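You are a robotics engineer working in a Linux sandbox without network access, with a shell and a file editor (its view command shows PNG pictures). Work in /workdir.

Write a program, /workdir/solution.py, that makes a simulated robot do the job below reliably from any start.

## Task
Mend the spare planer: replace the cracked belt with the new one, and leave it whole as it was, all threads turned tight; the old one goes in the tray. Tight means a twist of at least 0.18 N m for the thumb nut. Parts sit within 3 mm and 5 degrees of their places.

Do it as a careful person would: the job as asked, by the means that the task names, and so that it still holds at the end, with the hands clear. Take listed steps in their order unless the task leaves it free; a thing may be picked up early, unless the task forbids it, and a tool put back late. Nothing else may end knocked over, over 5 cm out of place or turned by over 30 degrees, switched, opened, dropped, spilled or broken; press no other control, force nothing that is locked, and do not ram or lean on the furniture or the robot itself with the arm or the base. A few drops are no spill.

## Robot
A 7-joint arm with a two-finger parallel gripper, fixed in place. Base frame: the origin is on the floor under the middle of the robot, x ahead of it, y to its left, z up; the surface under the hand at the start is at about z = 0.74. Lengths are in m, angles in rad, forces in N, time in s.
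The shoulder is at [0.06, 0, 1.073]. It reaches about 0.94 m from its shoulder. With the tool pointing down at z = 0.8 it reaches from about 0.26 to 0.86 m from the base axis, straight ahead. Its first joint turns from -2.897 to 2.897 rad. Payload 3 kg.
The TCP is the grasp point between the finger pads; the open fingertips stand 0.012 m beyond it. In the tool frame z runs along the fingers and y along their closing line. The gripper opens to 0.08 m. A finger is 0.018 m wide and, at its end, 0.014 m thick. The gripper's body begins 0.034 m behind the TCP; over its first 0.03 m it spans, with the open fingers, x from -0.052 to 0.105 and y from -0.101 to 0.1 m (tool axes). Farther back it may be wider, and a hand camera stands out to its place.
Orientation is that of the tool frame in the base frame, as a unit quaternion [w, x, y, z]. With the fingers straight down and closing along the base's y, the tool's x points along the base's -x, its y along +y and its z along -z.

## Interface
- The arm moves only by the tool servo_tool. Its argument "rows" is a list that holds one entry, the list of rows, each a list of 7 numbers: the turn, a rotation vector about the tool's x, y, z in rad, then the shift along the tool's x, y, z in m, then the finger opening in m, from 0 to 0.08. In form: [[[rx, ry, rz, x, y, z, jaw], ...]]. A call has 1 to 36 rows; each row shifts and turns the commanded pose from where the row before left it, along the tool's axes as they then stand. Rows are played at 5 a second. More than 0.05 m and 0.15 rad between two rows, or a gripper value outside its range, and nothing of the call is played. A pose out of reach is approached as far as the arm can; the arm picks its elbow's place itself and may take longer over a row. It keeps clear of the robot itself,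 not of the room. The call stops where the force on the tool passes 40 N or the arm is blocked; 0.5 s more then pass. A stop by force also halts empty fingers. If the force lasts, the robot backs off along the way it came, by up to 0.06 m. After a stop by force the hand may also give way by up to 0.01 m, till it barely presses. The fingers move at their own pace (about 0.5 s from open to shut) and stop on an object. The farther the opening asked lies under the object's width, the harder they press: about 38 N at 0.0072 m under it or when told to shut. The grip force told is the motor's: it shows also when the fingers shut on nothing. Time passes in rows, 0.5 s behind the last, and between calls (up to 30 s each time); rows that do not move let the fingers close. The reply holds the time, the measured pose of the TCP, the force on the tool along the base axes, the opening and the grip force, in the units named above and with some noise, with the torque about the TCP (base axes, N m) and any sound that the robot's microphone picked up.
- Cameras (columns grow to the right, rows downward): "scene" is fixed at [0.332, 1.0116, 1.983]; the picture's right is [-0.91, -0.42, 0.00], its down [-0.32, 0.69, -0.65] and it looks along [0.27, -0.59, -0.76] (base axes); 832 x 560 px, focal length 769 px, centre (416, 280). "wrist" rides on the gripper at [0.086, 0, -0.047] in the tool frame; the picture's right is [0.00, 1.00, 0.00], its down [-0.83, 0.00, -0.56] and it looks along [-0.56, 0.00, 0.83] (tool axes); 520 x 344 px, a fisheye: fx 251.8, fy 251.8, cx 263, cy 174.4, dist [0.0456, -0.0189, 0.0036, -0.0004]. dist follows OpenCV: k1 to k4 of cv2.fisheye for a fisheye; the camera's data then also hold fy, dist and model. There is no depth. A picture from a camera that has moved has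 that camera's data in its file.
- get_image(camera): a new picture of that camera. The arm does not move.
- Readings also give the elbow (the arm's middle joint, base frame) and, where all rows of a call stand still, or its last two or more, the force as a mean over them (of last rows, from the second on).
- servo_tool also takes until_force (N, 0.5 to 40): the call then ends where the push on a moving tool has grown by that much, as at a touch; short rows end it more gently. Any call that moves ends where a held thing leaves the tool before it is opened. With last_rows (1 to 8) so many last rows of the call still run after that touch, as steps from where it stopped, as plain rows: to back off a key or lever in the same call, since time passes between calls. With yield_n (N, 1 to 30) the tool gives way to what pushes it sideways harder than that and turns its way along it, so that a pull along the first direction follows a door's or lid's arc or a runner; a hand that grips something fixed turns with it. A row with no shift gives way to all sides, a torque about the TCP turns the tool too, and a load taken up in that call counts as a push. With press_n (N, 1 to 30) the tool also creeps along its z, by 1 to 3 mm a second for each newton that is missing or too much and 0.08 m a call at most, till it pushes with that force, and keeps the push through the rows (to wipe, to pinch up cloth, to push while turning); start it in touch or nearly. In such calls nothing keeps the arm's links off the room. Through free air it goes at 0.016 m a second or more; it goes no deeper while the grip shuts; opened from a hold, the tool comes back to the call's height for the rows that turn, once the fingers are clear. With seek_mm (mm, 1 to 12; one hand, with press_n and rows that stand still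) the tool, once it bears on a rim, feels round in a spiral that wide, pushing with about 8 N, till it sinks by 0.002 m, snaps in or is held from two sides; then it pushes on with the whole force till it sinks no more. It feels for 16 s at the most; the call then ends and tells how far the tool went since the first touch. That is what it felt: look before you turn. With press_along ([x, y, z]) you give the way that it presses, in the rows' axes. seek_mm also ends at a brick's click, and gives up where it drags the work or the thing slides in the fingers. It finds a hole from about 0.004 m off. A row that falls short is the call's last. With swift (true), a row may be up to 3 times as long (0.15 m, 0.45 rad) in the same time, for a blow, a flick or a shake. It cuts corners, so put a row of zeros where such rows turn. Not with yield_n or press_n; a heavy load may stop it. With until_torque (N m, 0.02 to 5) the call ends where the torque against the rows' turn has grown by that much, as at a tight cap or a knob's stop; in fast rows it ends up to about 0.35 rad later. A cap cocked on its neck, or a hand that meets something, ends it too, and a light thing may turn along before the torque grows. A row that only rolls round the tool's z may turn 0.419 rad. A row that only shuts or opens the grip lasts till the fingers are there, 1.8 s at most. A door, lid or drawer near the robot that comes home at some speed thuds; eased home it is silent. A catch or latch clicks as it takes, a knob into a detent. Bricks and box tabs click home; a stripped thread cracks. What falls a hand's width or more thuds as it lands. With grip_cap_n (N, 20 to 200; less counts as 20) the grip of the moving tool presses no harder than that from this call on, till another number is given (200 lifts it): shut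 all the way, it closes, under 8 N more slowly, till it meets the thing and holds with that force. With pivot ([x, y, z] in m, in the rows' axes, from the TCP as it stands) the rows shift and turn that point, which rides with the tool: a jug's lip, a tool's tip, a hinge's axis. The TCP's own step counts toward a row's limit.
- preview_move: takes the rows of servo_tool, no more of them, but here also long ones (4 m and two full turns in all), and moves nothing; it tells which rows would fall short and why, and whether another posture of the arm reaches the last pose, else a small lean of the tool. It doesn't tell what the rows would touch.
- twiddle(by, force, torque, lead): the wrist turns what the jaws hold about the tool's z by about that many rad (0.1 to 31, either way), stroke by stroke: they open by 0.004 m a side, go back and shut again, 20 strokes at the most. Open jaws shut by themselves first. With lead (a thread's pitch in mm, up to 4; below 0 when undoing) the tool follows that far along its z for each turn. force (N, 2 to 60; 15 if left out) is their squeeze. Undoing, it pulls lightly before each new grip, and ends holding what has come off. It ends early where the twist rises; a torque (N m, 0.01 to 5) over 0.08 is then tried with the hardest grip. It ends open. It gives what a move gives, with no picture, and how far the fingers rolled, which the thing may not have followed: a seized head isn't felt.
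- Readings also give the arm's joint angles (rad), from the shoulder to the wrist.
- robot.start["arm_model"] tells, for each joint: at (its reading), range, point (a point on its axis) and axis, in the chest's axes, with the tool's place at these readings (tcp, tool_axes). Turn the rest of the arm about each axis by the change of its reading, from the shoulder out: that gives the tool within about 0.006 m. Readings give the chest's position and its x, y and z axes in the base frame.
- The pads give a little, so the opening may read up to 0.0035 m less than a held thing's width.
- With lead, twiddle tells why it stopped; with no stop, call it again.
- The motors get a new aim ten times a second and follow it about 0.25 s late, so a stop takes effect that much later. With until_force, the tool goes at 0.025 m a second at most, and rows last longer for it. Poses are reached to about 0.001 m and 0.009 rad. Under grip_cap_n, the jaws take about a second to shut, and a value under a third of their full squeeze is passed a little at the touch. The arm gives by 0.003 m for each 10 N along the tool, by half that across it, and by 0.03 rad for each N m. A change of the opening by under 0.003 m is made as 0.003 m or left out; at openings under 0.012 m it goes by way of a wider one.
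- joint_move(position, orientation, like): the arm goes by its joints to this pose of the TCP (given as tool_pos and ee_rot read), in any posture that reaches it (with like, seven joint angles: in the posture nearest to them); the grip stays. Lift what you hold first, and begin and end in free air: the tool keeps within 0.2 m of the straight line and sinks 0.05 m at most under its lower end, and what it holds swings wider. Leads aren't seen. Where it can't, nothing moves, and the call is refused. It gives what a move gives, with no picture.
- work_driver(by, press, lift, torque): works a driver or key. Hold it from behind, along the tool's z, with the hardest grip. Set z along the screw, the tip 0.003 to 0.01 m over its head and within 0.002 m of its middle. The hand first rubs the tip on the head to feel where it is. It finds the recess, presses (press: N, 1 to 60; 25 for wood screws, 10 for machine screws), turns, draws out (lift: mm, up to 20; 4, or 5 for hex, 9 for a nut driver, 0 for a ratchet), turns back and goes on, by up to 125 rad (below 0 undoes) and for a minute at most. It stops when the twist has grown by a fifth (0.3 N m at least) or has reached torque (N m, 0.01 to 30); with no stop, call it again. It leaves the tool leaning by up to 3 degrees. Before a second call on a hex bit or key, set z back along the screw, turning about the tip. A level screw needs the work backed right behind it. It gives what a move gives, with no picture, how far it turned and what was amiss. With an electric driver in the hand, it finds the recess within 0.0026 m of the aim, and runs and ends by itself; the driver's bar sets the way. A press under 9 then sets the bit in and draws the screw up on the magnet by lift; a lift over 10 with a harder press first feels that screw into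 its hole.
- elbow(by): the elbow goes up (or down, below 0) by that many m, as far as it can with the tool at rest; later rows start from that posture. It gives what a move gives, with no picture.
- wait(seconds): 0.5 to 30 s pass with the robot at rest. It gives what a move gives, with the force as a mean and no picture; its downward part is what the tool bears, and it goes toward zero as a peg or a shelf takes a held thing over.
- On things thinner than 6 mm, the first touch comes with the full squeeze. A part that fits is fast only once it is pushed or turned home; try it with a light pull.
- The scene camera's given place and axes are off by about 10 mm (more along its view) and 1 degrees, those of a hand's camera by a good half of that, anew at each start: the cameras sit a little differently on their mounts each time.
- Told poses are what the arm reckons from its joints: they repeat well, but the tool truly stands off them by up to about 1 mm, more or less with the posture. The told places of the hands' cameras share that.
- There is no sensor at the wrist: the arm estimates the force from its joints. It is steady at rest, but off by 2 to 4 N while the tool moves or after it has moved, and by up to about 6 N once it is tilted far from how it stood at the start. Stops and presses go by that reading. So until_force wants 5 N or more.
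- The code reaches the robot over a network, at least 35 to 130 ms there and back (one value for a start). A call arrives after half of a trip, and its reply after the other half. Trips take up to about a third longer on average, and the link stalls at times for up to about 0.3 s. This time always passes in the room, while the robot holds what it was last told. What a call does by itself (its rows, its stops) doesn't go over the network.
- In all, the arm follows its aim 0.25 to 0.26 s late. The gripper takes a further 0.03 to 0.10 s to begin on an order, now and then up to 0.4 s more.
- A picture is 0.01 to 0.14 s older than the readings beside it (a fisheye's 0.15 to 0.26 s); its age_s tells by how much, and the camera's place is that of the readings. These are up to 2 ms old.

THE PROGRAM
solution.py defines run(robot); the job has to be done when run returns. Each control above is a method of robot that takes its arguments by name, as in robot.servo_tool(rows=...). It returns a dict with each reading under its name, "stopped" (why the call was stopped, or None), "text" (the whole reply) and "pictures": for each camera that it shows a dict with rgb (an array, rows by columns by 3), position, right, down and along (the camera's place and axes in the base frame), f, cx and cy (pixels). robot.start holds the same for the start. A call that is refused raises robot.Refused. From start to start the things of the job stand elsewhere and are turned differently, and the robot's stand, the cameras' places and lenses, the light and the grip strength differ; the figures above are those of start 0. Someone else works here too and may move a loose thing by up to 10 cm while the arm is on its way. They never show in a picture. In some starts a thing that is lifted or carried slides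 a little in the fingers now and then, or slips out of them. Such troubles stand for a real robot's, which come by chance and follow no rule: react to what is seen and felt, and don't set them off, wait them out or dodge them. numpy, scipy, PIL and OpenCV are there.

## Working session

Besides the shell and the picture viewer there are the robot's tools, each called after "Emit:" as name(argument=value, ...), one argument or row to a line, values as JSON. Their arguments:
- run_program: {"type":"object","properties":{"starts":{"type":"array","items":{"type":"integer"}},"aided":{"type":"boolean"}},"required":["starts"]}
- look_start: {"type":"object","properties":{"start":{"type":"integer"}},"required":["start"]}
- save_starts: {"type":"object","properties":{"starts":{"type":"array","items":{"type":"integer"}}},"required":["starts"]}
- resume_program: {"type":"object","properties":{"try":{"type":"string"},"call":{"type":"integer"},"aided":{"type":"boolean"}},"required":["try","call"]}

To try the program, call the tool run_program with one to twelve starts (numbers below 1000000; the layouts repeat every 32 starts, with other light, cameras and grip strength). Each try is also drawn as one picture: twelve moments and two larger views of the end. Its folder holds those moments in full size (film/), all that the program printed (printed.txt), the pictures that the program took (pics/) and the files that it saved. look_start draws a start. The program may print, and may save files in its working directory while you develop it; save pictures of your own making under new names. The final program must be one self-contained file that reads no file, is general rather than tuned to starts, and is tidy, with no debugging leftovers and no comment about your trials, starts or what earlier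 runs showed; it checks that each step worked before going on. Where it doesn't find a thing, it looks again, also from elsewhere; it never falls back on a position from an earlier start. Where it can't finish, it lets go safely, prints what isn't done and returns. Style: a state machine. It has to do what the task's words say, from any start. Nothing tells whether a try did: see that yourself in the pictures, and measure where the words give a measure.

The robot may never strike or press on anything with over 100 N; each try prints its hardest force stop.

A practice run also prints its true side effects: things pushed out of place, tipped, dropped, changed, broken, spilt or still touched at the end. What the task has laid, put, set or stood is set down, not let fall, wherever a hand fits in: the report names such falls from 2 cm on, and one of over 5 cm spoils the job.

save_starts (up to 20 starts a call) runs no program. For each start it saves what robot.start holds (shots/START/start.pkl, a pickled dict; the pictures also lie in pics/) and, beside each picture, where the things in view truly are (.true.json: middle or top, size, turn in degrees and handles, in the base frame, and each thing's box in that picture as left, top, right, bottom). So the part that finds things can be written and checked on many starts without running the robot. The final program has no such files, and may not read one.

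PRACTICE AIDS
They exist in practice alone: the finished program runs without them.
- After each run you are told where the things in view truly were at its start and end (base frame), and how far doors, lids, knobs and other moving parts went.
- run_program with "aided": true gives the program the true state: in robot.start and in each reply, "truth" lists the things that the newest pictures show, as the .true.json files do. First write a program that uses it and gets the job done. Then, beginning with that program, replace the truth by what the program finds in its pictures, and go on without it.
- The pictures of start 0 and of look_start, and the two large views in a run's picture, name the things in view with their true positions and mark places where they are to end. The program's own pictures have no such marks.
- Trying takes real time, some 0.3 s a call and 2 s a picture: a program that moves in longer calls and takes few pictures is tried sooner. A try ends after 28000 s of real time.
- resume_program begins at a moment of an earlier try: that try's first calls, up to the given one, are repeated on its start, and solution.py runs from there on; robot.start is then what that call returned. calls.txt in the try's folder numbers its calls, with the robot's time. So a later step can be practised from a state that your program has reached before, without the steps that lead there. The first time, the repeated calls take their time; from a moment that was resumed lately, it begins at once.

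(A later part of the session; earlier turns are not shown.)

```bash
cd /workdir && sed -n 1,330p src/f_job.py
```

```text
# ------------------------------------------------------------------------------ the work at the bench

HOVER = 0.06            # the hand looks from this far over a hold

# Views of the drive: the tool's yaw against the pulleys' line, and its place over the cover's top.
CALIBRATION_VIEWS = [(-90, 0, 0.03, 0.17), (-180, -0.01, 0, 0.13), (-180, -0.02, 0, 0.05), (-90, 0.06, 0, 0.07),
                     (-90, -0.06, -0.02, 0.07), (0, 0.02, 0, 0.05), (0, 0, 0.02, 0.14), (75, 0, 0.02, 0.07)]
CHECK_VIEWS = [(-180, -0.02, 0, 0.06), (-90, 0, 0, 0.06), (0, 0.02, 0, 0.06)]

# Places in the cradle's frame (x away from the robot, y to its left) that the camera searches from.
LOOKOUTS = [(-0.03, 0.3), (-0.17, 0.0), (0.0, -0.3), (0.04, 0.0), (-0.2, 0.3), (-0.2, -0.3), (0.1, 0.22), (0.0, 0.5)]


class Bench:
    """What the robot knows of the work place, and its skills there."""

    def __init__(self, robot):
        self.robot, self.arm = robot, Arm(robot)
        self.nut, self.cover = nut(), cover()
        self.old_belt = belt('cracked belt', OLD_BELT_PATTERN, 0.25)
        self.new_belt = belt('new belt', NEW_BELT_PATTERN, 0.4)
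        self.parts = (self.nut, self.cover, self.old_belt, self.new_belt)
        self.nut.fitted = self.cover.fitted = self.old_belt.fitted = True
        self.held = None
        self.drive = self.tray = self.card = self.table_view = None

    # -- the room

    @property
    def cradle(self):
        return lifted(self.drive, TABLE_Z) @ frame(yaw=-DRIVE_SKEW)

    def seat(self, part):
        return shifted(self.drive, part.seat * Z)

    def fixtures(self):
        if self.drive is None:
            return []
        blocks = [Block(self.cradle, -0.057, 0.155, -0.184, 0.151, 0.755),      # board
                  Block(self.cradle, -0.055, 0.015, -0.18, 0.145, 0.825),       # walls
                  Block(self.cradle, 0.1, 0.15, -0.075, -0.025, 0.86),          # rest of the handle
                  Block(self.cradle, -0.04, 0.138, -0.165, 0.129, PLATE_Z),     # planer
                  Block(self.drive, -0.068, 0.062, -0.027, 0.027, PLATE_Z + NUT_SEAT),
                  Block(self.drive, -0.013, 0.013, -0.013, 0.013, PLATE_Z + 0.04)]
        if self.tray is not None:
            length, width, height = TRAY_SIZE
            blocks.append(Block(self.tray, -length / 2, length / 2, -width / 2, width / 2, TABLE_Z + height))
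        if self.card is not None:
            width, height = CARD_SIZE
            blocks.append(Block(self.card, 0, height, -width / 2, width / 2,
                                TABLE_Z + height * np.sin(CARD_LEAN), np.tan(CARD_LEAN)))
        return blocks

    def blocks(self):
        return self.fixtures() + [part.block() for part in self.parts
                                  if part.pose is not None and not (part.fitted or part.lost or part is self.held)]

    # -- moving

    def travel(self, goal):
        """Bring the hand to the goal over everything in the way; a load passes in front of the cradle."""
        stations, load = [self.arm.aim, goal], np.zeros((1, 3))
        if self.held is not None:
            load = place(self.held.grip, self.held.points)
            low, high = sorted(stations, key=lambda tool: tool[2, 3])
            (x, y, _), (_, far, _) = place(inverse(self.cradle), [high[:3, 3], low[:3, 3]])
            if x > -0.1 and abs(y) < 0.17 and abs(far) > 0.17:
                front = self.cradle[:3, :3] @ [-0.14 - x, 0.25 * (far - y), 0]
                stations.insert(1, lifted(shifted(high, front), low[2, 3]))
        distance, angle = apart(self.arm.aim, goal)
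        if distance < 0.015 and angle < 0.1:
            stop = self.arm.move(goal, 0.005)
        else:
            stop = self.arm.follow(way_over(self.blocks(), stations, self.arm.jaw, load))
        if stop:
            raise Trouble('the arm was stopped on its way: ' + stop)

    def choose(self, options, centre):
        """The best of the options (cost, tool frame, opening, anything) that the arm reaches with the hand clear.

        The fingers may go down into whatever lies under the centre.
        """
        blocks = self.blocks()
        beside = [block for block in blocks if block.height(centre[None], 0.0)[0] == TABLE_Z]
        rated = []
        for cost, tool, opening, detail in sorted(options, key=lambda option: option[0]):
            if len(rated) > 3 and cost > min(rated)[0]:
                break
            if reachable(tool):
                roll = abs(posture(tool)[3] - posture(self.arm.aim)[3])
                cost += (crowding(blocks, beside, tool, opening) + (0.03 if self.held is None else 0.12) * roll
                         + 0.5 * ramp(stretch(tool), FULL_STRETCH - 0.015, FULL_STRETCH))
                if np.isfinite(cost):
                    rated.append((cost, len(rated), tool, detail))
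        for _, _, tool, detail in sorted(rated)[:6]:
            if self.arm.can_reach(tool):
                return tool, detail
        raise Trouble('there is no way for the hand to get there')

    # -- looking

    def look_at(self, point, height, turn=0.0):
        """A view of a point from about this height over it."""
        yaw = azimuth(point) + turn
        tool = drawn_in(pointing(point + height * Z - 0.2 * height * heading(yaw), yaw))
        room = headroom(self.blocks(), np.vstack([body_points(tool), finger_points(tool, self.arm.jaw)]), 0.03)
        self.travel(drawn_in(shifted(tool, max(0.0, 0.02 - room) * Z)))
        return self.arm.look()

    def views_of_drive(self, stations):
        views = []
        for yaw, x, y, z in stations:
            self.travel(drawn_in(self.drive @ pointing([x, y, NUT_SEAT + z], np.radians(yaw))))
            views.append(self.arm.look())
        return views

    def find_planer(self):
        """Find the closed drive, beginning where the scene camera shows the planer's colour."""
        places = [point for _, point in housing_places(View(self.robot.start['pictures']['scene']))]
        places += [SHOULDER + 0.7 * heading(angle) for angle in np.radians([0, 30, -30, 60, -60, 90, -90])]
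        for point in places:
            point = np.r_[point[:2], PLATE_Z]
            for _ in range(2):
                pose, backed = find_drive(self.look_at(point, 0.23), point)
                if backed < 0.45:
                    break
                if np.linalg.norm(pose[:2, 3] - point[:2]) < 0.04 and backed > 0.55:
                    self.drive = lifted(pose, PLATE_Z)
                    return
                point = np.r_[pose[:2, 3], PLATE_Z]
        raise Trouble('the planer is not to be seen')

    def calibrate_camera(self):
        """Learn how the hand camera sits on its mount from views round the closed drive."""
        views = self.views_of_drive(CALIBRATION_VIEWS)
        drive, mount = calibrate(views, CLOSED_DRIVE, self.drive, self.arm.mount, (24, 20, 16, 12, 8, 5, 3, 2, 2))
        if np.median([support([view], CLOSED_DRIVE, drive) for view in views]) < 0.5:
            raise Trouble('the views of the drive do not agree')
        self.drive, self.arm.mount = drive, mount

    def find_card(self, view):
        sightings = CARD_PATTERN.search(view, place(self.cradle, [0.19, 0.34, 0]), TABLE_Z, 0.2,
                                        yaw_of(self.cradle), count=6)
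        if sightings and sightings[0][2] > 0.5:
            self.card = sightings[0][1]

    def find_tray(self):
        spots = [(0.0, -0.3), (-0.12, -0.35), (0.1, -0.4), (-0.03, 0.3)]
        points = [place(self.cradle, [*spot, 0]) for spot in spots]
        for point in points if self.tray is None else [self.tray[:3, 3]] + points:
            view = self.look_at(point, 0.25)
            sightings = TRAY_PATTERN.search(view, point, TABLE_Z, 0.2, yaw_of(self.cradle))
            if sightings and sightings[0][2] > 0.35:
                self.tray = sightings[0][1]
                return
        raise Trouble('the tray is not to be seen')

    def review_drive(self, views):
        """Bring the drive's pose up to date."""
        shape = OPEN_DRIVE if not self.cover.fitted else CLOSED_DRIVE if self.nut.fitted else COVER
        pose, backed = fit(views, shape, self.drive)
        if backed < 0.35:
            raise Trouble('the drive is not where it was')
        self.drive = pose

    def sight(self, view, part, centre, radius):
        """The pose in which the view shows a loose part, or None."""
        fixtures, sightings = self.fixtures(), []
        for level in (TABLE_Z, PLATE_Z + 0.01):
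            for merit, pose, backed in part.pattern.search(view, centre, level, radius):
                under = ground(fixtures, pose[None, :3, 3])[0]
                if backed > part.credible and abs(under - level) < 0.035:
                    sightings.append((merit, len(sightings), pose))
        return max(sightings)[2] if sightings else None

    def locate(self, part):
        """Search for a loose part: where it was last, then from all round the cradle."""
        points = [place(self.cradle, [*spot, 0]) for spot in LOOKOUTS]
        if part.pose is not None:
            last = lifted(part.pose, TABLE_Z)[:3, 3]
            points = [last] + sorted(points, key=lambda point: np.linalg.norm(point - last))
        part.lost, part.fitted = True, False
        for point in points:
            pose = self.sight(self.look_at(point, 0.22), part, point, 0.25)
            if pose is not None and np.linalg.norm(pose[:2, 3] - point[:2]) > 0.12:
                pose = self.sight(self.look_at(pose[:3, 3], 0.15), part, pose[:3, 3], 0.05)
            if pose is not None:
                part.pose, part.lost = pose, False
                return
        raise Trouble(f'the {part.name} is not to be seen')

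    def review(self, part):
        """Look at a part from where the hand is; search for it if it is gone."""
        view = self.arm.look()
        if part.fitted:
            self.review_drive([view])
            part.pose = self.seat(part)
            return
        pose, backed = fit([view], part.shape, part.pose, FLAT, (12, 8, 5, 3, 2, 2))
        if backed > part.credible:
            part.pose = pose
        else:
            self.locate(part)

    def inspect(self, part):
        """See how the held part lies in the fingers, where it can slide and swivel."""
        view = self.arm.look()
        mask = 'lens' if part is self.nut else 'clear'
        spread = (0, 0, 0.01, 0, 0.15, 0) if part is self.nut else (0.01, 0, 0.01, 0, 0.15, 0.05)
        fits = [fit([view], part.shape, view.tool @ twist(nudge) @ part.grip, spread, (14, 10, 6, 4, 3, 2, 2),
                    mask, view.tool)
                for nudge in [np.zeros(6)] + [sign * np.eye(6)[k] * spread[k] for sign in (-0.8, 0.8) for k in (0, 2, 4)]]
        pose, backed = max(fits, key=lambda found: found[1])
        pose, backed = fits[0] if fits[0][1] > backed - 0.1 else (pose, backed)
        if backed > part.credible:
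            part.grip = inverse(view.tool) @ pose
        return view

    def is_seated(self, part):
        """Whether views from three sides show the part in its place on the drive."""
        views = self.views_of_drive(CHECK_VIEWS)
        part.pose, backed = fit(views, part.shape, self.seat(part), LEVEL if part is self.nut else LOOSE,
                                (12, 8, 5, 3, 2, 2))
        step = untwist(inverse(self.seat(part)) @ part.pose)
        part.lost = backed < part.credible
        part.fitted = (not part.lost and np.hypot(*step[:2]) < 0.003 and abs(step[2]) < 0.002
                       and (part is self.nut or np.linalg.norm(step[3:]) < 0.05))
        if part.fitted:
            self.review_drive(views)
        return part.fitted

    # -- handling

    def come_over(self, part):
        """Hover over the best hold of the part until it lies as expected; gives the hold."""
        if part.fitted:
            part.pose = self.seat(part)
        elif part.pose is None or part.lost:
            self.locate(part)
        for _ in range(5):
            holds = [hold for hold in part.holds if (hold.cost < 0.5 or not part.fitted)
                     and (not hold.hook or part.pose[2, 3] < TABLE_Z + 0.002)]
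            tool, hold = self.choose([(hold.cost, part.pose @ hold.tool, hold.opening, hold) for hold in holds],
                                     part.pose[:3, 3])
            hover = drawn_in(shifted(tool, HOVER * Z))
            self.arm.jaw = hold.opening
            self.travel(hover)
            self.review(part)
            distance, angle = apart(tool, part.pose @ hold.tool)
            if distance < 0.006 and angle < 0.06 and apart(hover, self.arm.aim)[0] < 0.005:
                return hold
        raise Trouble(f'the {part.name} does not stay where it is seen')

    def go_round(self, part, hold):
        """Lower the open fingers round the part."""
        tool = part.pose @ hold.tool
        self.arm.move(shifted(tool, 0.028 * Z), 0.01)
        if self.arm.feel_down(tool, 8) > 0.003:
            raise Trouble(f'the fingers came down on something at the {part.name}')

    def shut_on(self, part, hold):
        self.arm.grip(0.0, grip_cap_n=part.squeeze)
        if not part.width[0] < self.arm.opening < part.width[1]:
            self.arm.grip(hold.opening)
            raise Trouble(f'the fingers have not got the {part.name}')
        self.held, part.grip, part.fitted = part, inverse(hold.tool), False
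        self.arm.least_opening = part.width[0]

    def slide(self, part, hold):
        """Draw a hooked belt along the table into the open, toward the robot."""
        part.lost = True
        blocks, start = self.blocks(), self.arm.aim
        x, y, _ = place(inverse(self.cradle), part.pose[:3, 3])
        ways = []
        for aside in np.arange(-0.12, 0.13, 0.03):
            shift = self.cradle[:3, :3] @ [min(-0.17 - x, -0.03), aside, 0]
            way = between(start, shifted(start, shift), 0.01, 0.1)
            cramped = np.mean([min(crowding(blocks, blocks, tool, hold.opening), 99) for tool in way])
            ways.append((cramped + 3 * abs(abs(y + aside) - 0.29) + abs(aside), len(ways), way, shift))
        _, _, way, shift = min(ways)
        self.arm.follow(way, until_force=12)
        part.pose = shifted(part.pose, self.arm.pose[:3, 3] - start[:3, 3])
        self.arm.move(shifted(self.arm.aim, -0.006 * unit(shift)))
        self.arm.rise(HOVER)

    def take(self, part):
        for _ in range(4):
            hold = self.come_over(part)
            self.go_round(part, hold)
            if hold.hook:
                self.slide(part, hold)
                continue
            self.shut_on(part, hold)
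            self.arm.rise(0.02, 0.004)
            self.arm.rise(0.025)
            return
        raise Trouble(f'the {part.name} does not come into the open')

    def clings(self, part, gap):
        """Whether the part has gone along with one of the pads, which have opened by the gap."""
        view = self.arm.look()
        fits = [fit([view], part.shape, view.tool @ frame(side * gap * Y) @ part.grip, (0.003,) * 3 + (0.03,) * 3,
                    (5, 3, 2, 2), about=view.tool) for side in (0, -1, 1)]
        pose, backed = max(fits, key=lambda found: found[1])
        between_pads = place(pose @ inverse(part.grip), np.zeros(3))
        return backed > part.credible and abs(place(inverse(view.tool), between_pads)[1]) > 0.6 * gap

    def let_go(self):
        """Open the fingers and rise; a part that clings to a pad is gripped and let go anew."""
        part, self.held = self.held, None
        part.pose, gap = self.arm.pose @ part.grip, (part.opening - self.arm.opening) / 2
        self.arm.grip(part.opening)
        for _ in range(3):
            if not self.clings(part, gap):
                break
            self.arm.grip(0.0, grip_cap_n=20)
            self.arm.grip(part.opening)
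        self.arm.rise(0.02, 0.005)
        self.arm.rise(HOVER - 0.02)

    def lay_options(self, part, targets, leans):
        """Tool frames that lay the held part at the targets (cost, pose), level or leaning outward."""
        options = []
        for cost, target in targets:
            level = target @ inverse(part.grip)
            axis = np.cross(heading(azimuth(level[:3, 3])), Z)
            for lean in np.radians(leans):
                tool = frame(level[:3, 3], turn=Rotation.from_rotvec(lean * axis).as_matrix() @ level[:3, :3])
```

```bash
cd /workdir && sed -n 331,620p src/f_job.py; cat dev/z_debug.py dev/z_drop.py dev/z_data.py dev/common.py dev/sub.py
```

```text
                points = np.vstack([place(tool @ part.grip, part.points), finger_points(tool, part.opening)])
                options.append((cost + 8 * abs(lean), resting(tool, points, target[2, 3]), part.opening, target))
        return options

    def lay_down(self, part, targets, leans):
        """Set the held part down at the best of the targets and let go of it."""
        centre = np.mean([target[:3, 3] for _, target in targets], axis=0)
        tool, target = self.choose(self.lay_options(part, targets, leans), centre)
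        self.travel(drawn_in(shifted(tool, 0.05 * Z)))
        self.inspect(part)
        targets = [(cost + 5 * apart(target, other)[0] + apart(target, other)[1], other) for cost, other in targets]
        tool, target = self.choose(self.lay_options(part, targets, leans), centre)
        self.travel(drawn_in(shifted(tool, 0.05 * Z)))
        self.arm.move(shifted(tool, 0.03 * Z), 0.01)
        if self.arm.feel_down(shifted(tool, -0.001 * Z), 6) > 0.012:
            raise Trouble(f'something is in the way of the {part.name}')
        self.let_go()
        part.pose = frame([*part.pose[:2, 3], target[2, 3]], yaw_of(part.pose))
        self.review(part)

    def park(self, part):
        """Lay the held part on bare table in front of the cradle."""
        wish = np.array([-0.165, -0.13 if part is self.cover else 0.0 if part is self.nut else 0.1])
        blocks, targets = self.blocks(), []
        for x in (-0.145, -0.165, -0.19):
            for y in np.arange(-0.25, 0.26, 0.04):
                for yaw in np.radians(range(0, 360, 30)):
                    target = self.cradle @ frame([x, y, 0], yaw)
                    points = place(target, part.points)
                    if ground(blocks, points, 0.035).max() > TABLE_Z:
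                        continue
                    around = place(target, 1.3 * part.points * [1, 1, 0])[None]
                    bare = self.table_view.read(self.table_view.map('table'), self.table_view.project(around)).mean()
                    askew = 0.0 if part is self.nut else abs(np.sin(yaw))
                    targets.append((5 * np.linalg.norm([x, y] - wish) + 3 * (1 - bare) + 0.5 * askew, target))
        if not targets:
            raise Trouble('there is no free place on the table')
        self.lay_down(part, sorted(targets, key=lambda target: target[0])[:120], (0, -12, 12))

    def in_tray(self, points):
        """How far the points keep inside the tray's walls."""
        inside = place(inverse(self.tray), points)[:, :2]
        return (np.array(TRAY_SIZE[:2]) / 2 - 0.003 - np.abs(inside)).min()

    def scrap(self, part):
        """Lay the held part in the tray."""
        points = np.vstack([part.points, finger_points(inverse(part.grip), part.opening)])
        targets = []
        for x in np.arange(-0.03, 0.031, 0.01):
            for y in np.arange(-0.03, 0.031, 0.01):
                for yaw in np.radians(range(0, 360, 15)):
                    target = lifted(self.tray, TRAY_FLOOR_Z) @ frame([x, y, 0], yaw)
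                    gap = self.in_tray(place(target, points))
                    if gap > 0.006:
                        targets.append((0.012 / gap, target))
        self.lay_down(part, targets, (0, 5, 10, 15))

    def put_on(self, part, fall):
        """Bring the held part down onto the drive from `fall` over its seat; gives the height that is left."""
        def goal():
            turn = yaw_of(self.cradle) - yaw_of(self.drive @ inverse(part.grip) @ DOWN) if part is self.nut else 0.0
            return self.seat(part) @ frame(yaw=turn) @ inverse(part.grip)

        self.travel(shifted(goal(), (fall + 0.02) * Z))
        self.inspect(part)
        if not self.is_held_well(part):
            raise Trouble(f'the {part.name} has moved in the fingers')
        tool = goal()
        self.arm.move(shifted(tool, fall * Z), 0.005)
        left = self.arm.feel_down(shifted(tool, -0.0005 * Z), 6, 0.002)
        for radius in (3, 5):
            if left > (0.0085 if part is self.nut and radius > 3 else 0.002):
                self.arm.feel_round(radius)
                left = self.arm.pose[2, 3] - tool[2, 3]
        return left

    def is_held_well(self, part):
        """Whether the part lies so in the hand that it can be put on the drive."""
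        tool = inverse(part.grip)
        x, y, z = tool[:3, 3]
        if part is self.new_belt:
            placed = abs(x - PINCH_AT) < 0.0025 and 0.0125 < z < 0.019
        else:
            placed = abs(x) < 0.012 and abs(z - part.holds[0].tool[2, 3]) < (0.004 if part is self.cover else 0.002)
        return placed and tilt_of(tool @ DOWN) < np.radians(4)


# ------------------------------------------------------------------------------ the job

class State(Enum):
    SURVEY = 'find the planer, the tray and the new belt'
    UNSCREW_NUT = 'take off the thumb nut'
    PARK_NUT = 'lay the thumb nut aside'
    LIFT_COVER = 'take off the belt cover'
    PARK_COVER = 'lay the belt cover aside'
    PULL_OLD_BELT = 'take off the cracked belt'
    SCRAP_OLD_BELT = 'lay the cracked belt in the tray'
    TAKE_NEW_BELT = 'take the new belt'
    FIT_NEW_BELT = 'put the new belt on the pulleys'
    TAKE_COVER = 'take the belt cover'
    FIT_COVER = 'put the belt cover back'
    TAKE_NUT = 'take the thumb nut'
    START_NUT = 'put the thumb nut on its stud'
    TIGHTEN_NUT = 'turn the thumb nut tight'
    DONE = 'done'


# Where the job goes on after trouble in a state that begins with a part in the hand.
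FALL_BACK = {State.PARK_NUT: State.UNSCREW_NUT, State.PARK_COVER: State.LIFT_COVER,
             State.SCRAP_OLD_BELT: State.PULL_OLD_BELT, State.FIT_NEW_BELT: State.TAKE_NEW_BELT,
             State.FIT_COVER: State.TAKE_COVER, State.START_NUT: State.TAKE_NUT, State.TIGHTEN_NUT: State.TAKE_NUT}
MOST_VISITS = 7
TIGHT = 0.35            # N m asked of the wrist, whose reading is rough


class Job(Bench):
    """The state machine.  Each state has a method of its name that gives the next state."""

    def run(self):
        state, visits = State.SURVEY, Counter()
        while state is not State.DONE and visits[state] < MOST_VISITS:
            visits[state] += 1
            try:
                state = getattr(self, state.name.lower())()
            except (Trouble, self.robot.Refused) as trouble:
                print(f'Trouble in "{state.value}": {trouble}')
                self.free_hand(isinstance(trouble, Slipped))
                state = FALL_BACK.get(state, state)
        self.withdraw()
        steps = list(State)
        undone = [step.value for step in steps[steps.index(state):-1]]
        print('Not done: ' + '; '.join(undone) if undone else 'The planer has its new belt.')

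    def free_hand(self, slipped):
        """After trouble: get clear, and lay down what is still held."""
        for _ in range(3):
            try:
                if slipped and self.held is not None:
                    self.held.pose, self.held.lost = self.arm.pose @ self.held.grip, True
                    self.held = None
                self.arm.rise(0.04)
                if self.held is not None:
                    self.park(self.held)
                return
            except (Trouble, self.robot.Refused) as trouble:
                slipped = isinstance(trouble, Slipped)

    def withdraw(self):
        """End with an empty hand, well over the work."""
        try:
            if self.held is not None:
                self.arm.feel_down(lifted(self.arm.aim, TABLE_Z), 6)
                self.let_go()
            self.arm.move(drawn_in(lifted(self.arm.aim, max(self.arm.aim[2, 3], PLATE_Z + 0.2))))
        except (Trouble, self.robot.Refused) as trouble:
            print(f'Trouble in getting clear: {trouble}')

    def is_aside(self, part):
        """Whether a part that has been off the drive lies on the table, out of the way."""
        if part.lost:
            self.locate(part)
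        return not part.fitted and part.pose[2, 3] < TABLE_Z + 0.002

    def survey(self):
        self.drive = None
        self.find_planer()
        self.calibrate_camera()
        self.find_card(self.look_at(place(self.cradle, [0.0, 0.3, 0]), 0.28))
        self.locate(self.new_belt)
        self.table_view = self.look_at(place(self.cradle, [-0.17, 0.0, 0]), 0.3)
        self.find_tray()
        return State.UNSCREW_NUT

    def unscrew_nut(self):
        if self.is_aside(self.nut):
            return State.LIFT_COVER
        if not self.nut.fitted:
            self.take(self.nut)
            return State.PARK_NUT
        hold = self.come_over(self.nut)
        self.go_round(self.nut, hold)
        for _ in range(6):
            stop, _ = self.arm.twiddle(by=-31, force=20, torque=0.8, lead=-1)
            if 'come off' in stop:
                self.shut_on(self.nut, hold)
                self.arm.rise(0.02, 0.004)
                return State.PARK_NUT
        raise Trouble('the thumb nut does not come off')

    def park_nut(self):
        self.park(self.nut)
        return State.LIFT_COVER if self.is_aside(self.nut) else State.UNSCREW_NUT

    def lift_cover(self):
        if self.is_aside(self.cover):
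            return State.PULL_OLD_BELT
        self.take(self.cover)
        return State.PARK_COVER

    def park_cover(self):
        self.park(self.cover)
        return State.PULL_OLD_BELT if self.is_aside(self.cover) else State.LIFT_COVER

    def is_scrapped(self):
        part = self.old_belt
        if part.lost:
            self.locate(part)
        return not part.fitted and self.in_tray(place(part.pose, part.points)) > -0.003

    def pull_old_belt(self):
        if self.is_scrapped():
            return State.TAKE_NEW_BELT
        self.take(self.old_belt)
        return State.SCRAP_OLD_BELT

    def scrap_old_belt(self):
        self.find_tray()
        self.scrap(self.old_belt)
        return State.TAKE_NEW_BELT if self.is_scrapped() else State.PULL_OLD_BELT

    def take_for_fitting(self, part):
        """Take a part; if only an awkward hold reaches it, lay it in the open and take it anew."""
        for _ in range(3):
            self.take(part)
            if self.is_held_well(part):
                return
            self.park(part)
        raise Trouble(f'the {part.name} cannot be held well')

    def take_new_belt(self):
        self.take_for_fitting(self.new_belt)
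        return State.FIT_NEW_BELT

    def fit_new_belt(self):
        if self.put_on(self.new_belt, 0.02) > 0.007:
            raise Trouble('the new belt does not go over the pulleys')
        self.let_go()
        return State.TAKE_COVER if self.is_seated(self.new_belt) else State.TAKE_NEW_BELT

    def take_cover(self):
        self.take_for_fitting(self.cover)
        return State.FIT_COVER

    def fit_cover(self):
        if self.put_on(self.cover, 0.028) > 0.006:
            raise Trouble('the belt cover does not go over the drive')
        self.let_go()
        return State.TAKE_NUT if self.is_seated(self.cover) else State.TAKE_COVER

    def take_nut(self):
        self.take_for_fitting(self.nut)
        return State.START_NUT

    def start_nut(self):
        if self.put_on(self.nut, 0.018) > 0.0085:
            raise Trouble('the thumb nut does not find its stud')
        self.held, self.arm.least_opening, self.nut.fitted = None, None, True
        return State.TIGHTEN_NUT

    def tighten_nut(self):
        lowest = PLATE_Z + NUT_SEAT + 0.0145
        tight = 0
        for _ in range(8):
            if self.arm.pose[2, 3] < lowest:
                self.arm.move(lifted(self.arm.aim, lowest + 0.001))
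            stop, rolled = self.arm.twiddle(by=3 if tight else 31, force=30, torque=TIGHT, lead=1)
            tight = tight + 1 if 'torque asked' in stop else 0
            if tight == 2:
                break
        self.arm.grip(self.nut.opening)
        self.arm.rise(HOVER)
        if not self.is_seated(self.nut) or tight < 2:
            raise Trouble('the thumb nut is not tight')
        return State.DONE


def run(robot):
    Job(robot).run()


# ======== dev only
import pickle, time, traceback
np.set_printoptions(legacy='1.25', suppress=True, linewidth=250)
_log = None
def log(*a):
    global _log
    if _log is None: _log = open('log.txt', 'w')
    print(*a, file=_log, flush=True)
def _f(T): return f"[{T[0,3]*1e3:.1f} {T[1,3]*1e3:.1f} {T[2,3]*1e3:.1f} yaw {np.degrees(yaw_of(T)):.1f} tilt {np.degrees(tilt_of(T)):.1f}]" if T is not None else None
def _t(T):
    p = posture(T); return f"[{p[0]*1e3:.1f} {p[1]*1e3:.1f} {p[2]*1e3:.1f} yaw {np.degrees(p[3]):.1f} lean {np.degrees(p[4:]).round(1)}]"
class Spy:
    def __init__(s, r): s.r = r; s.start = r.start; s.Refused = r.Refused; s.n = 0; s.truth = {}
    def __getattr__(s, name):
        def call(**k):
            rep = getattr(s.r, name)(**k); s.n += 1
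            if 'truth' in rep:
                s.truth = {t['name']: t for t in rep['truth']}
            if name == 'get_image':
                log(f'  #{s.n} pic', [(n, t['centre'], t.get('yaw'), t.get('tilt')) for n, t in s.truth.items() if n in ('belt', 'cracked belt', 'belt cover', 'thumb nut')] or '')
            elif name == 'preview_move':
                if 'short' in rep['text']: log(f'  #{s.n} preview', rep['text'][:200])
            else:
                extra = [l[:170] for l in rep['text'].split('\n') if not l.startswith(('elbow', 'chest', 'time_s', 'tool_pos', 'ee_rot', 'force', 'mean f', 'ft_t', 'opening', 'finger_f', 'joint'))]
                opt = {a: b for a, b in k.items() if a != 'rows'}
                if name != 'wait' or extra: log(f"  #{s.n} {name[:5]} {len(k['rows'][0]) if 'rows' in k else ''} {opt or ''} t={rep['time_s']} p={rep['tool_pos']} F={rep['force']} w={rep['opening']}", *extra)
            return rep
        return call
def _wrap(cls, name, show):
    old = getattr(cls, name)
    def new(self, *a, **k):
        try: r = old(self, *a, **k)
        except Trouble as e:
            log(f'! {name}: {e}'); raise
        log(f'> {name}', show(self, r, *a)); return r
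    setattr(cls, name, new)
_fit = fit
_last = [0]
def fit(*a, **k):
    r = _fit(*a, **k); _last[0] = round(r[1], 2); return r
_wrap(Bench, 'find_planer', lambda s, r: _f(s.drive))
_wrap(Bench, 'calibrate_camera', lambda s, r: (_f(s.drive), (untwist(s.arm.mount) * [1e3, 1e3, 1e3, 57.3, 57.3, 57.3]).round(1)))
_wrap(Bench, 'find_card', lambda s, r, v: _f(s.card))
_wrap(Bench, 'find_tray', lambda s, r: _f(s.tray))
_wrap(Bench, 'review_drive', lambda s, r, v: (_f(s.drive), _last[0]))
_wrap(Bench, 'locate', lambda s, r, p: (p.name, _f(p.pose)))
_wrap(Bench, 'review', lambda s, r, p: (p.name, _f(p.pose), _last[0]))
_wrap(Bench, 'inspect', lambda s, r, p: (p.name, 'tool on part', _t(inverse(p.grip)), 'part', _f(s.arm.pose @ p.grip), round(support([r], p.shape, r.tool @ p.grip, 'lens' if p is s.nut else 'clear'), 2)))
_wrap(Bench, 'is_seated', lambda s, r, p: (p.name, r, _f(p.pose), _f(s.seat(p))))
_wrap(Bench, 'choose', lambda s, r, *a: (_t(r[0]), round(stretch(r[0]), 3), getattr(r[1], 'cost', '')))
_wrap(Bench, 'clings', lambda s, r, p, g: (p.name, r))
_wrap(Bench, 'put_on', lambda s, r, p, f: (p.name, round(r * 1e3, 1)))
def _state(name):
    old = getattr(Job, name)
    def new(self):
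        log(f'=== {name} (call {self.robot.n}, cpu {time.process_time():.0f})')
        pickle.dump(self.snapshot(), open(f'state_{self.robot.n:04d}_{name}.pkl', 'wb'))
        return old(self)
    setattr(Job, name, new)
def _snap(s):
    return dict(drive=s.drive, tray=s.tray, card=s.card, mount=s.arm.mount, parts=[(p.pose, p.lost, p.fitted, p.grip) for p in s.parts], held=None if s.held is None else s.parts.index(s.held), jaw=s.arm.jaw)
Job.snapshot = _snap
for _s in list(State)[:-1]: _state(_s.name.lower())
_look = Arm.look
def _keep(self):
    self.settle(self.robot.wait(seconds=0.5))
    picture = self.robot.get_image(camera='wrist')['pictures']['wrist']
    d = dict(picture); d['rgb'] = cv2.imencode('.png', np.asarray(picture['rgb'], np.uint8))[1]
    pickle.dump((d, self.mount, self.pose, self.opening, self.robot.truth), open(f'view_{self.robot.n:04d}.pkl', 'wb'))
    return View(picture, self.mount, self.pose, self.opening)
Arm.look = _keep
def run(robot):
    try: Job(Spy(robot)).run()
    except Exception:
        log(traceback.format_exc()); raise


# ======== dev: drop parts and collect pictures
import random
_rng = random.Random()
_follow = Arm.follow
_job = []
def _dropping(self, way, **options):
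    job = _job[0]
    if job.held is not None and job.armed and len(way) > 7 and not options:
        job.armed = False
        k = _rng.randrange(0, min(len(way) - 1, 33))
        if _rng.random() < .5: k = _rng.randrange(0, 7) if way[0][2, 3] > way[-1][2, 3] else max(0, len(way) - _rng.randrange(2, 9))
        while k > 33:
            _follow(self, way[:20]); way = way[20:]; k -= 20
        rows = self.rows(way[:k + 2])
        for r in rows[k:]: r[6] = min(.08, self.opening + .008)
        self.least_opening = None; self.jaw = rows[-1][6]
        rep = self.robot.servo_tool(rows=[rows]); self.aim = way[k + 1]; self.settle(rep)
        log('DROP', job.held.name, k, len(way), 'at', (place(inverse(job.cradle), (way[k] @ job.held.grip)[:3, 3]) * 1e3).round())
        raise Slipped('dropped')
    return _follow(self, way, **options)
Arm.follow = _dropping
_init = Job.__init__
def _new(self, robot):
    _init(self, robot); self.armed = False; _job.append(self)
Job.__init__ = _new
def collect(self, part, act):
    self.armed = True
    try: act(); log('NOT DROPPED'); return
    except Slipped: pass
    part.pose, part.lost, self.held = self.arm.pose @ part.grip, True, None
    self.arm.jaw = 0.08; self.arm.rise(0.04)
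    name = 'belt' if part is self.new_belt else part.name
    self.look_at(lifted(part.pose, TABLE_Z)[:3, 3], 0.26)
    if name not in self.robot.truth: self.robot.get_image(camera='scene')
    if name not in self.robot.truth: log('LANDED', name, 'unseen'); return
    t = self.robot.truth[name]; c = np.array(t['centre']); first = self.robot.n
    for ahead, left in ((-0.05, 0.08), (-0.05, -0.08), (0.04, 0)):
        yaw = azimuth(c)
        tool = drawn_in(pointing(c + 0.16 * Z + frame(yaw=yaw)[:3, :3] @ [ahead, left, 0], yaw))
        room = headroom(self.blocks(), np.vstack([body_points(tool), finger_points(tool, self.arm.jaw)]), 0.03)
        self.travel(drawn_in(shifted(tool, max(0.0, 0.04 - room) * Z))); self.arm.look()
    log('LANDED', name, (place(inverse(self.cradle), c) * 1e3).round(), 'tilt', t['tilt'], 'views', first, self.robot.n)
def run(robot):
    j = Job(Spy(robot))
    try:
        j.survey(); j.unscrew_nut()
        collect(j, j.nut, lambda: j.park(j.nut))
        j.take(j.cover); collect(j, j.cover, lambda: j.park(j.cover))
        j.take(j.old_belt); collect(j, j.old_belt, lambda: j.scrap(j.old_belt))
        j.take_for_fitting(j.new_belt); collect(j, j.new_belt, lambda: j.put_on(j.new_belt, .02))
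    except Exception:
        log(traceback.format_exc())
import pickle,glob,sys,time,json
exec(''.join(open(f).read() for f in sorted(glob.glob('src/*.py'))))
sys.path.insert(0,'.'); from mont import mont
np.set_printoptions(legacy='1.25',suppress=True,linewidth=200)
src=open('dev/t_cal.py').read(); exec(src[src.index('def ld('):src.index('if __name__')])
def err(T,c,yaw,off=0.0):
    return ((place(T,[off,0,0])-c)[:2]*1e3).round(1).tolist(),round(np.degrees(wrap(yaw_of(T)-yaw)),1)
def lv(run,n):
    d,mount,tool,opening,T=pickle.load(open(f'runs/{run}/view_{n:04d}.pkl','rb')); d=dict(d); d['rgb']=cv2.imdecode(d['rgb'],1)
    v=View(d,mount,tool,opening); v.truth=T; return v
def views_of(run): return [int(f[-8:-4]) for f in sorted(glob.glob(f'runs/{run}/view_*.pkl'))]
HALF={'belt':.006,'cracked belt':.006,'belt cover':.0125,'thumb nut':.0075}
def tp(v,name):
    t=v.truth[name]; return frame(np.array(t['centre'])-HALF[name]*Z,np.radians(t['yaw'])+np.pi)@frame([0 if name=='thumb nut' else .003,0,0])
def plain(v,scale=1,tag=''):
    a=cv2.resize((255*(np.clip(v.rgb,0,255)/255)**.7).astype(np.uint8)[...,::-1],None,fx=scale,fy=scale,interpolation=cv2.INTER_CUBIC); cv2.putText(a,str(tag),(4,16),0,.55,(0,255,255),1); return a
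def crop(a,v,point,half,scale):
    c=((v.project(point)+.5)*scale).astype(int); b=cv2.copyMakeBorder(a,half,half,half,half,0); c=np.clip(c,0,[a.shape[1],a.shape[0]]); return b[c[1]:c[1]+2*half,c[0]:c[0]+2*half]
def sub(f,a,b,n=1):
    s=open(f).read(); assert s.count(a)>=1,(f,a); open(f,'w').write(s.replace(a,b) if n==0 else s.replace(a,b,n))
def between_(f,a,b,new):
    s=open(f).read(); i=s.index(a); j=s.index(b,i) if b else len(s); open(f,'w').write(s[:i]+new+s[j:])
```

```bash
cd /workdir && tail -25 runs/021_start17/log.txt | cut -c1-330; ls runs/021_start17; cat runs/021_start17/printed.txt; grep -h LANDED runs/021_*/log.txt | wc -l; for d in runs/021_*; do echo $d; grep -E 'LANDED|DROP|Error|Trouble' $d/log.txt | cut -c1-150; done
```

```text
> find_tray [722.5 -410.6 740.0 yaw 1.9 tilt 0.0]
=== unscrew_nut (call 45, cpu 4)
> choose ('[692.7 -116.8 936.0 yaw -45.9 lean [ 0. -0.]]', 0.56, 0.0)
  #47 servo 15  t=71.4 p=[0.6922, -0.1165, 0.9956] F=[1.7, -1.2, -0.3] w=0.0451
  #49 pic [('belt', [0.818, 0.107, 0.746], -68.0, 0), ('belt cover', [0.694, -0.12, 0.908], -76.0, 0), ('thumb nut', [0.693, -0.117, 0.928], -90.0, 0)]
> review_drive ('[692.7 -117.0 896.0 yaw 104.0 tilt 0.0]', 0.73)
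> review ('thumb nut', '[692.7 -117.0 921.0 yaw 104.0 tilt 0.0]', 0.73)
  #50 servo 4  t=74.0 p=[0.6924, -0.1171, 0.9644] F=[0.3, 1.2, 1.7] w=0.0451
  #51 servo 8 {'until_force': 8} t=76.2 p=[0.6926, -0.1171, 0.9354] F=[0.0, 0.1, 2.1] w=0.0451
  #52 twidd  {'by': -31, 'force': 20, 'torque': 0.8, 'lead': -1} t=141.4 p=[0.6927, -0.117, 0.9393] F=[1.1, 0.9, 0.2] w=0.0405 fingers rolled: -16.93 strokes: 6
  #53 twidd  {'by': -31, 'force': 20, 'torque': 0.8, 'lead': -1} t=213.6 p=[0.6929, -0.1167, 0.9421] F=[-0.1, 0.6, -0.6] w=0.0394 fingers rolled: -15.708 strokes: 6
  #54 twidd  {'by': -31, 'force': 20, 'torque': 0.8, 'lead': -1} t=283.5 p=[0.6926, -0.1167, 0.9442] F=[1.2, -0.8, 1.4] w=0.0394 fingers rolled: -11.99 strokes: 6
  #55 twidd  {'by': -31, 'force': 20, 'torque': 0.8, 'lead': -1} t=345.4 p=[0.6918, -0.1164, 0.9473] F=[1.0, -0.7, -0.5] w=0.0378 fingers rolled: -13.265 strokes: 5
  #56 twidd  {'by': -31, 'force': 20, 'torque': 0.8, 'lead': -1} t=420.2 p=[0.6925, -0.116, 0.9522] F=[0.0, -0.6, 1.2] w=0.0375 fingers rolled: -15.708 strokes: 6
  #57 twidd  {'by': -31, 'force': 20, 'torque': 0.8, 'lead': -1} t=437.6 p=[0.6922, -0.116, 0.9555] F=[1.4, -0.3, -0.6] w=0.0014 fingers rolled: -3.142 strokes: 2 stopped: the grip shut on nothing
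Traceback (most recent call last):
  File "solution.py", line 1618, in run
    j.survey(); j.unscrew_nut()
                ~~~~~~~~~~~~~^^
  File "solution.py", line 1553, in new
    return old(self)
  File "solution.py", line 1403, in unscrew_nut
    raise Trouble('the thumb nut does not come off')
<run_path>.Trouble: the thumb nut does not come off

calls.txt
film
film.png
log.txt
pics
printed.txt
solution.py
state_0000_survey.pkl
state_0045_unscrew_nut.pkl
view_0003.pkl
view_0006.pkl
view_0009.pkl
view_0012.pkl
view_0015.pkl
view_0018.pkl
view_0021.pkl
view_0024.pkl
view_0027.pkl
view_0030.pkl
view_0033.pkl
view_0036.pkl
view_0039.pkl
view_0042.pkl
view_0045.pkl
view_0049.pkl
30
runs/021_start10
DROP thumb nut 2 17 at [-30.  -2. 216.]
LANDED thumb nut [-13.   0. 191.] tilt 29 views 66 75
DROP belt cover 13 17 at [-165. -130.  126.]
LANDED belt cover [-159. -126.   12.] tilt 0 views 90 99
DROP cracked belt 3 29 at [-33. -21. 216.]
LANDED cracked belt [-95.  14.   6.] tilt 180 views 114 123
DROP new belt 2 23 at [-139.  237.  102.]
LANDED belt [-135.  248.    6.] tilt 0 views 149 158
runs/021_start11
DROP thumb nut 6 17 at [-88.  -4. 176.]
LANDED thumb nut unseen
DROP belt cover 5 17 at [-64. -50. 216.]
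LANDED belt cover [-255. -118.   12.] tilt 0 views 75 84
DROP cracked belt 2 29 at [-22. -14. 216.]
LANDED cracked belt [ -5.  -8. 179.] tilt 29 views 99 108
DROP new belt 8 27 at [-83. 165. 176.]
LANDED belt [-66. 156.  18.] tilt 90 views 122 131
runs/021_start13
DROP thumb nut 4 17 at [-59.  -3. 216.]
LANDED thumb nut [-72.  22.   7.] tilt 180 views 59 68
DROP belt cover 12 17 at [-152. -120.  151.]
LANDED belt cover [-154. -116.   12.] tilt 0 views 83 92
DROP cracked belt 9 29 at [-99. -62. 178.]
LANDED cracked belt unseen
DROP new belt 27 32 at [-37.  17. 216.]
LANDED belt [-228. -127.   17.] tilt 48 views 122 131
runs/021_start14
DROP thumb nut 3 16 at [-58.  -4. 216.]
LANDED thumb nut [-212.  108.   12.] tilt 90 views 60 69
DROP belt cover 2 17 at [-26. -20. 216.]
LANDED belt cover [ -8. -17. 179.] tilt 28 views 84 93
    raise Trouble('the drive is not where it was')
<run_path>.Trouble: the drive is not where it was
runs/021_start15
DROP thumb nut 8 16 at [-132.   -7.  167.]
LANDED thumb nut [-128.   -6.    7.] tilt 0 views 60 69
DROP belt cover 6 17 at [-76. -60. 216.]
LANDED belt cover [ -94. -153.   12.] tilt 0 views 84 93
DROP cracked belt 6 30 at [-66. -42. 216.]
LANDED cracked belt unseen
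DROP new belt 25 29 at [-22.  16. 216.]
LANDED belt unseen
runs/021_start16
DROP thumb nut 6 17 at [-88.  -5. 176.]
LANDED thumb nut [-86.  -7.   7.] tilt 0 views 59 68
DROP belt cover 4 17 at [-51. -40. 216.]
LANDED belt cover [-281. -147.   12.] tilt 180 views 83 92
DROP cracked belt 3 29 at [-33. -22. 216.]
LANDED cracked belt [-82.  21.   6.] tilt 180 views 107 116
DROP new belt 27 31 at [-25.  14. 216.]
LANDED belt unseen
runs/021_start17
    raise Trouble('the thumb nut does not come off')
<run_path>.Trouble: the thumb nut does not come off
runs/021_start7
DROP thumb nut 2 17 at [-28.  -2. 216.]
LANDED thumb nut [-303.  -37.    7.] tilt 0 views 59 68
DROP belt cover 1 17 at [-13. -10. 216.]
LANDED belt cover [  1.  -3. 168.] tilt 0 views 83 92
    raise Trouble(f'the fingers came down on something at the {part.name}')
<run_path>.Trouble: the fingers came down on something at the cracked belt
runs/021_start8
DROP thumb nut 4 17 at [-58.  -3. 216.]
LANDED thumb nut [-167.   -2.    7.] tilt 180 views 59 68
DROP belt cover 1 17 at [-12. -10. 216.]
LANDED belt cover [  1.  -4. 173.] tilt 0 views 83 92
    raise Trouble('the drive is not where it was')
<run_path>.Trouble: the drive is not where it was
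runs/021_start9
DROP thumb nut 0 17 at [  0.   1. 216.]
LANDED thumb nut [ -1.   1. 194.] tilt 0 views 59 68
DROP belt cover 5 17 at [-64. -50. 216.]
LANDED belt cover [-204.  -93.   12.] tilt 180 views 83 92
DROP cracked belt 15 28 at [ -81. -139.  182.]
LANDED cracked belt [-252. -276.    6.] tilt 0 views 107 116
DROP new belt 15 19 at [-25.  11. 216.]
LANDED belt [-264.   94.    6.] tilt 180 views 131 140
```

```bash
cd /workdir && cat sv.py mont.py dev/t_nut.py; sed -n '/^def ld/,/^if __name__/p' dev/t_cal.py; du -sh runs; df -h . | tail -1
```

```text
# sv.py run cols scale n... : montage of logged views
exec(open('dev/common.py').read())
run=sys.argv[1]; al=views_of(run); ns=[]
for a in sys.argv[4:]:
    if '-' in a: lo,hi=map(int,a.split('-')); ns+=[n for n in al if lo<=n<=hi]
    else: ns.append(int(a))
cv2.imwrite('v/a.png',mont([plain(lv(run,n),float(sys.argv[3]),n) for n in ns],int(sys.argv[2])))
import cv2,numpy as np,sys
def mont(ims,cols,scale=1):
    ims=[cv2.resize(i,None,fx=scale,fy=scale,interpolation=cv2.INTER_AREA if scale<1 else cv2.INTER_CUBIC) for i in ims]
    h=max(i.shape[0] for i in ims);w=max(i.shape[1] for i in ims)
    rows=(len(ims)+cols-1)//cols
    M=np.zeros((rows*h,cols*w,3),np.uint8)
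    for k,i in enumerate(ims):
        M[k//cols*h:k//cols*h+i.shape[0],k%cols*w:k%cols*w+i.shape[1]]=i
    return M
if __name__=='__main__':
    for g in range(2):
        ims=[]
        for s in range(16*g,16*g+16):
            i=cv2.imread(f'shots/{s}/pics/000_scene.png'); cv2.putText(i,str(s),(10,50),0,1.6,(0,255,255),3); ims.append(i)
        cv2.imwrite(f'v/scene{g}.png',mont(ims,4,0.55))
exec(open('dev/common.py').read())
ims=[]; run=sys.argv[1]; name=sys.argv[2]; lo,hi=map(int,sys.argv[3].split('-')); sc=float(sys.argv[4])
for n in views_of(run):
    v=lv(run,n)
    if name in v.truth and lo<=n<=hi:
        c=np.array(v.truth[name]['centre'])
        if np.linalg.norm(v.eye-c)<0.33:
            ims.append(crop(plain(v,sc,n),v,c,160,sc).copy()); cv2.putText(ims[-1],f"{n} t{v.truth[name]['tilt']}",(4,16),0,.55,(0,255,255),1)
cv2.imwrite('v/a.png',mont(ims[:20],5))
def ld(f,mount=None,cam='wrist'):
    d=pickle.load(open(f,'rb')); q=d['ee_rot']
    tool=frame(d['tool_pos'],turn=Rotation.from_quat([*q[1:],q[0]]).as_matrix())
    return View(d['pictures'][cam],mount,tool,d['opening'])
def truth(T,name):
    t=[t for t in T if t['name']==name][0]; return np.array(t.get('centre',t.get('top'))),np.radians(t['yaw'])
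def draw(view,shape,pose,scale=2,mask='clear',bg=None):
    a=cv2.resize((255*(view.rgb/255)**.7).astype(np.uint8)[...,::-1] if bg is None else np.dstack([(view.map(bg)*255).astype(np.uint8)]*3),None,fx=scale,fy=scale,interpolation=cv2.INTER_CUBIC)
    m=match_edges(view,shape,pose,2.5,mask); r=misfit(view,view.camera,pose,m); px=view.project(place(pose,m[:,:3]))
    for p,e,w in zip(px,r,m[:,7]):
        cv2.circle(a,tuple((((p+.5)*scale-.5)*16).astype(int).tolist()),16,(0,255,0) if abs(e)<1.2 and w>.5 else (0,0,255),-1,cv2.LINE_AA,4)
    cs,_=cv2.findContours(cv2.resize(view.map('clear'),None,fx=scale,fy=scale).astype(np.uint8),cv2.RETR_LIST,cv2.CHAIN_APPROX_SIMPLE); cv2.drawContours(a,cs,-1,(255,0,255),1)
    return a
if __name__=='__main__':
838M	runs
/dev/vda        252G  2.3G   79G   3% /
```

```bash
cd /workdir && ls runs/021_start17/film; cat runs/021_start17/calls.txt | tail -9 | cut -c1-200; for d in runs/02[01]_*; do echo $d; grep -E "twidd.*'by': -" $d/log.txt | sed -E 's/.*t=([0-9.]+) p=\[[^,]*,[^,]*, ([0-9.]+)\] F=(\[[^]]*\]) w=([0-9.]+) /\2 \4 /' | tr '\n' '|' | sed 's/fingers rolled//g; s/strokes/s/g'; echo; done
```

```text
00_0s.png
01_12s.png
02_18s.png
03_33s.png
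04_40s.png
05_54s.png
06_61s.png
07_71s.png
08_141s.png
09_284s.png
10_345s.png
11_438s.png
49 72.5 s get_image
50 74.0 s servo_tool
51 76.2 s servo_tool
52 141.4 s twiddle
53 213.6 s twiddle
54 283.5 s twiddle
55 345.4 s twiddle
56 420.2 s twiddle
57 437.6 s twiddle
runs/020_start1
0.9382 0.0389 : -16.581 s: 6|0.9415 0.0376 : -15.708 s: 6|0.9495 0.0234 : -11.1 s: 8 stopped: it has come off its thread and is still held|
runs/020_start2
0.9392 0.0387 : -16.581 s: 6|0.942 0.0377 : -15.708 s: 6|0.9476 0.0237 : -6.283 s: 3 stopped: it has come off its thread and is still held|
runs/020_start3
0.9395 0.0387 : -16.232 s: 6|0.9422 0.0378 : -15.882 s: 6|0.9484 0.0246 : -9.425 s: 6 stopped: it has come off its thread and is still held|
runs/020_start4
0.9383 0.0388 : -16.232 s: 6|0.9412 0.0377 : -15.708 s: 6|0.9478 0.0238 : -6.458 s: 3 stopped: it has come off its thread and is still held|
runs/020_start5
0.9387 0.0388 : -16.406 s: 6|0.9423 0.0376 : -15.708 s: 6|0.9489 0.0236 : -9.599 s: 4 stopped: it has come off its thread and is still held|
runs/020_start6
0.9401 0.0386 : -16.232 s: 6|0.9428 0.0378 : -15.882 s: 6|0.9482 0.0238 : -6.283 s: 3 stopped: it has come off its thread and is still held|
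runs/021_start10
0.94 0.0389 : -16.581 s: 6|0.9426 0.0377 : -15.708 s: 6|0.9487 0.0237 : -6.283 s: 3 stopped: it has come off its thread and is still held|
runs/021_start11
0.9398 0.0386 : -16.406 s: 6|0.9432 0.0376 : -15.708 s: 6|0.9489 0.0238 : -6.283 s: 3 stopped: it has come off its thread and is still held|
runs/021_start13
0.9383 0.0395 : -16.93 s: 6|0.9402 0.0406 : -15.708 s: 6|0.9458 0.0255 : -6.109 s: 3 stopped: it has come off its thread and is still held|
runs/021_start14
0.9387 0.0386 : -16.581 s: 6|0.9426 0.0377 : -15.708 s: 6|0.9447 0.0377 : -12.566 s: 7|0.9514 0.0249 : -9.425 s: 6 stopped: it has come off its thread and is still held|
runs/021_start15
0.9394 0.0386 : -16.581 s: 6|0.9424 0.0378 : -15.708 s: 6|0.9453 0.0372 : -12.566 s: 7|0.9533 0.0231 : -9.425 s: 6 stopped: it has come off its thread and is still held|
runs/021_start16
0.9386 0.0387 : -16.406 s: 6|0.941 0.0378 : -15.708 s: 6|0.9472 0.0248 : -9.425 s: 6 stopped: it has come off its thread and is still held|
runs/021_start17
0.9393 0.0405 : -16.93 s: 6|0.9421 0.0394 : -15.708 s: 6|0.9442 0.0394 : -11.99 s: 6|0.9473 0.0378 : -13.265 s: 5|0.9522 0.0375 : -15.708 s: 6|0.9555 0.0014 : -3.142 s: 2 stopped: the grip shut on nothing|
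runs/021_start7
0.9379 0.0388 : -16.581 s: 6|0.9403 0.0378 : -15.708 s: 6|0.9457 0.0238 : -6.283 s: 3 stopped: it has come off its thread and is still held|
runs/021_start8
0.9375 0.0389 : -16.232 s: 6|0.94 0.0377 : -16.057 s: 6|0.9462 0.0237 : -6.283 s: 3 stopped: it has come off its thread and is still held|
runs/021_start9
0.9384 0.0387 : -16.406 s: 6|0.942 0.0377 : -15.533 s: 6|0.9487 0.0237 : -9.425 s: 4 stopped: it has come off its thread and is still held|
```

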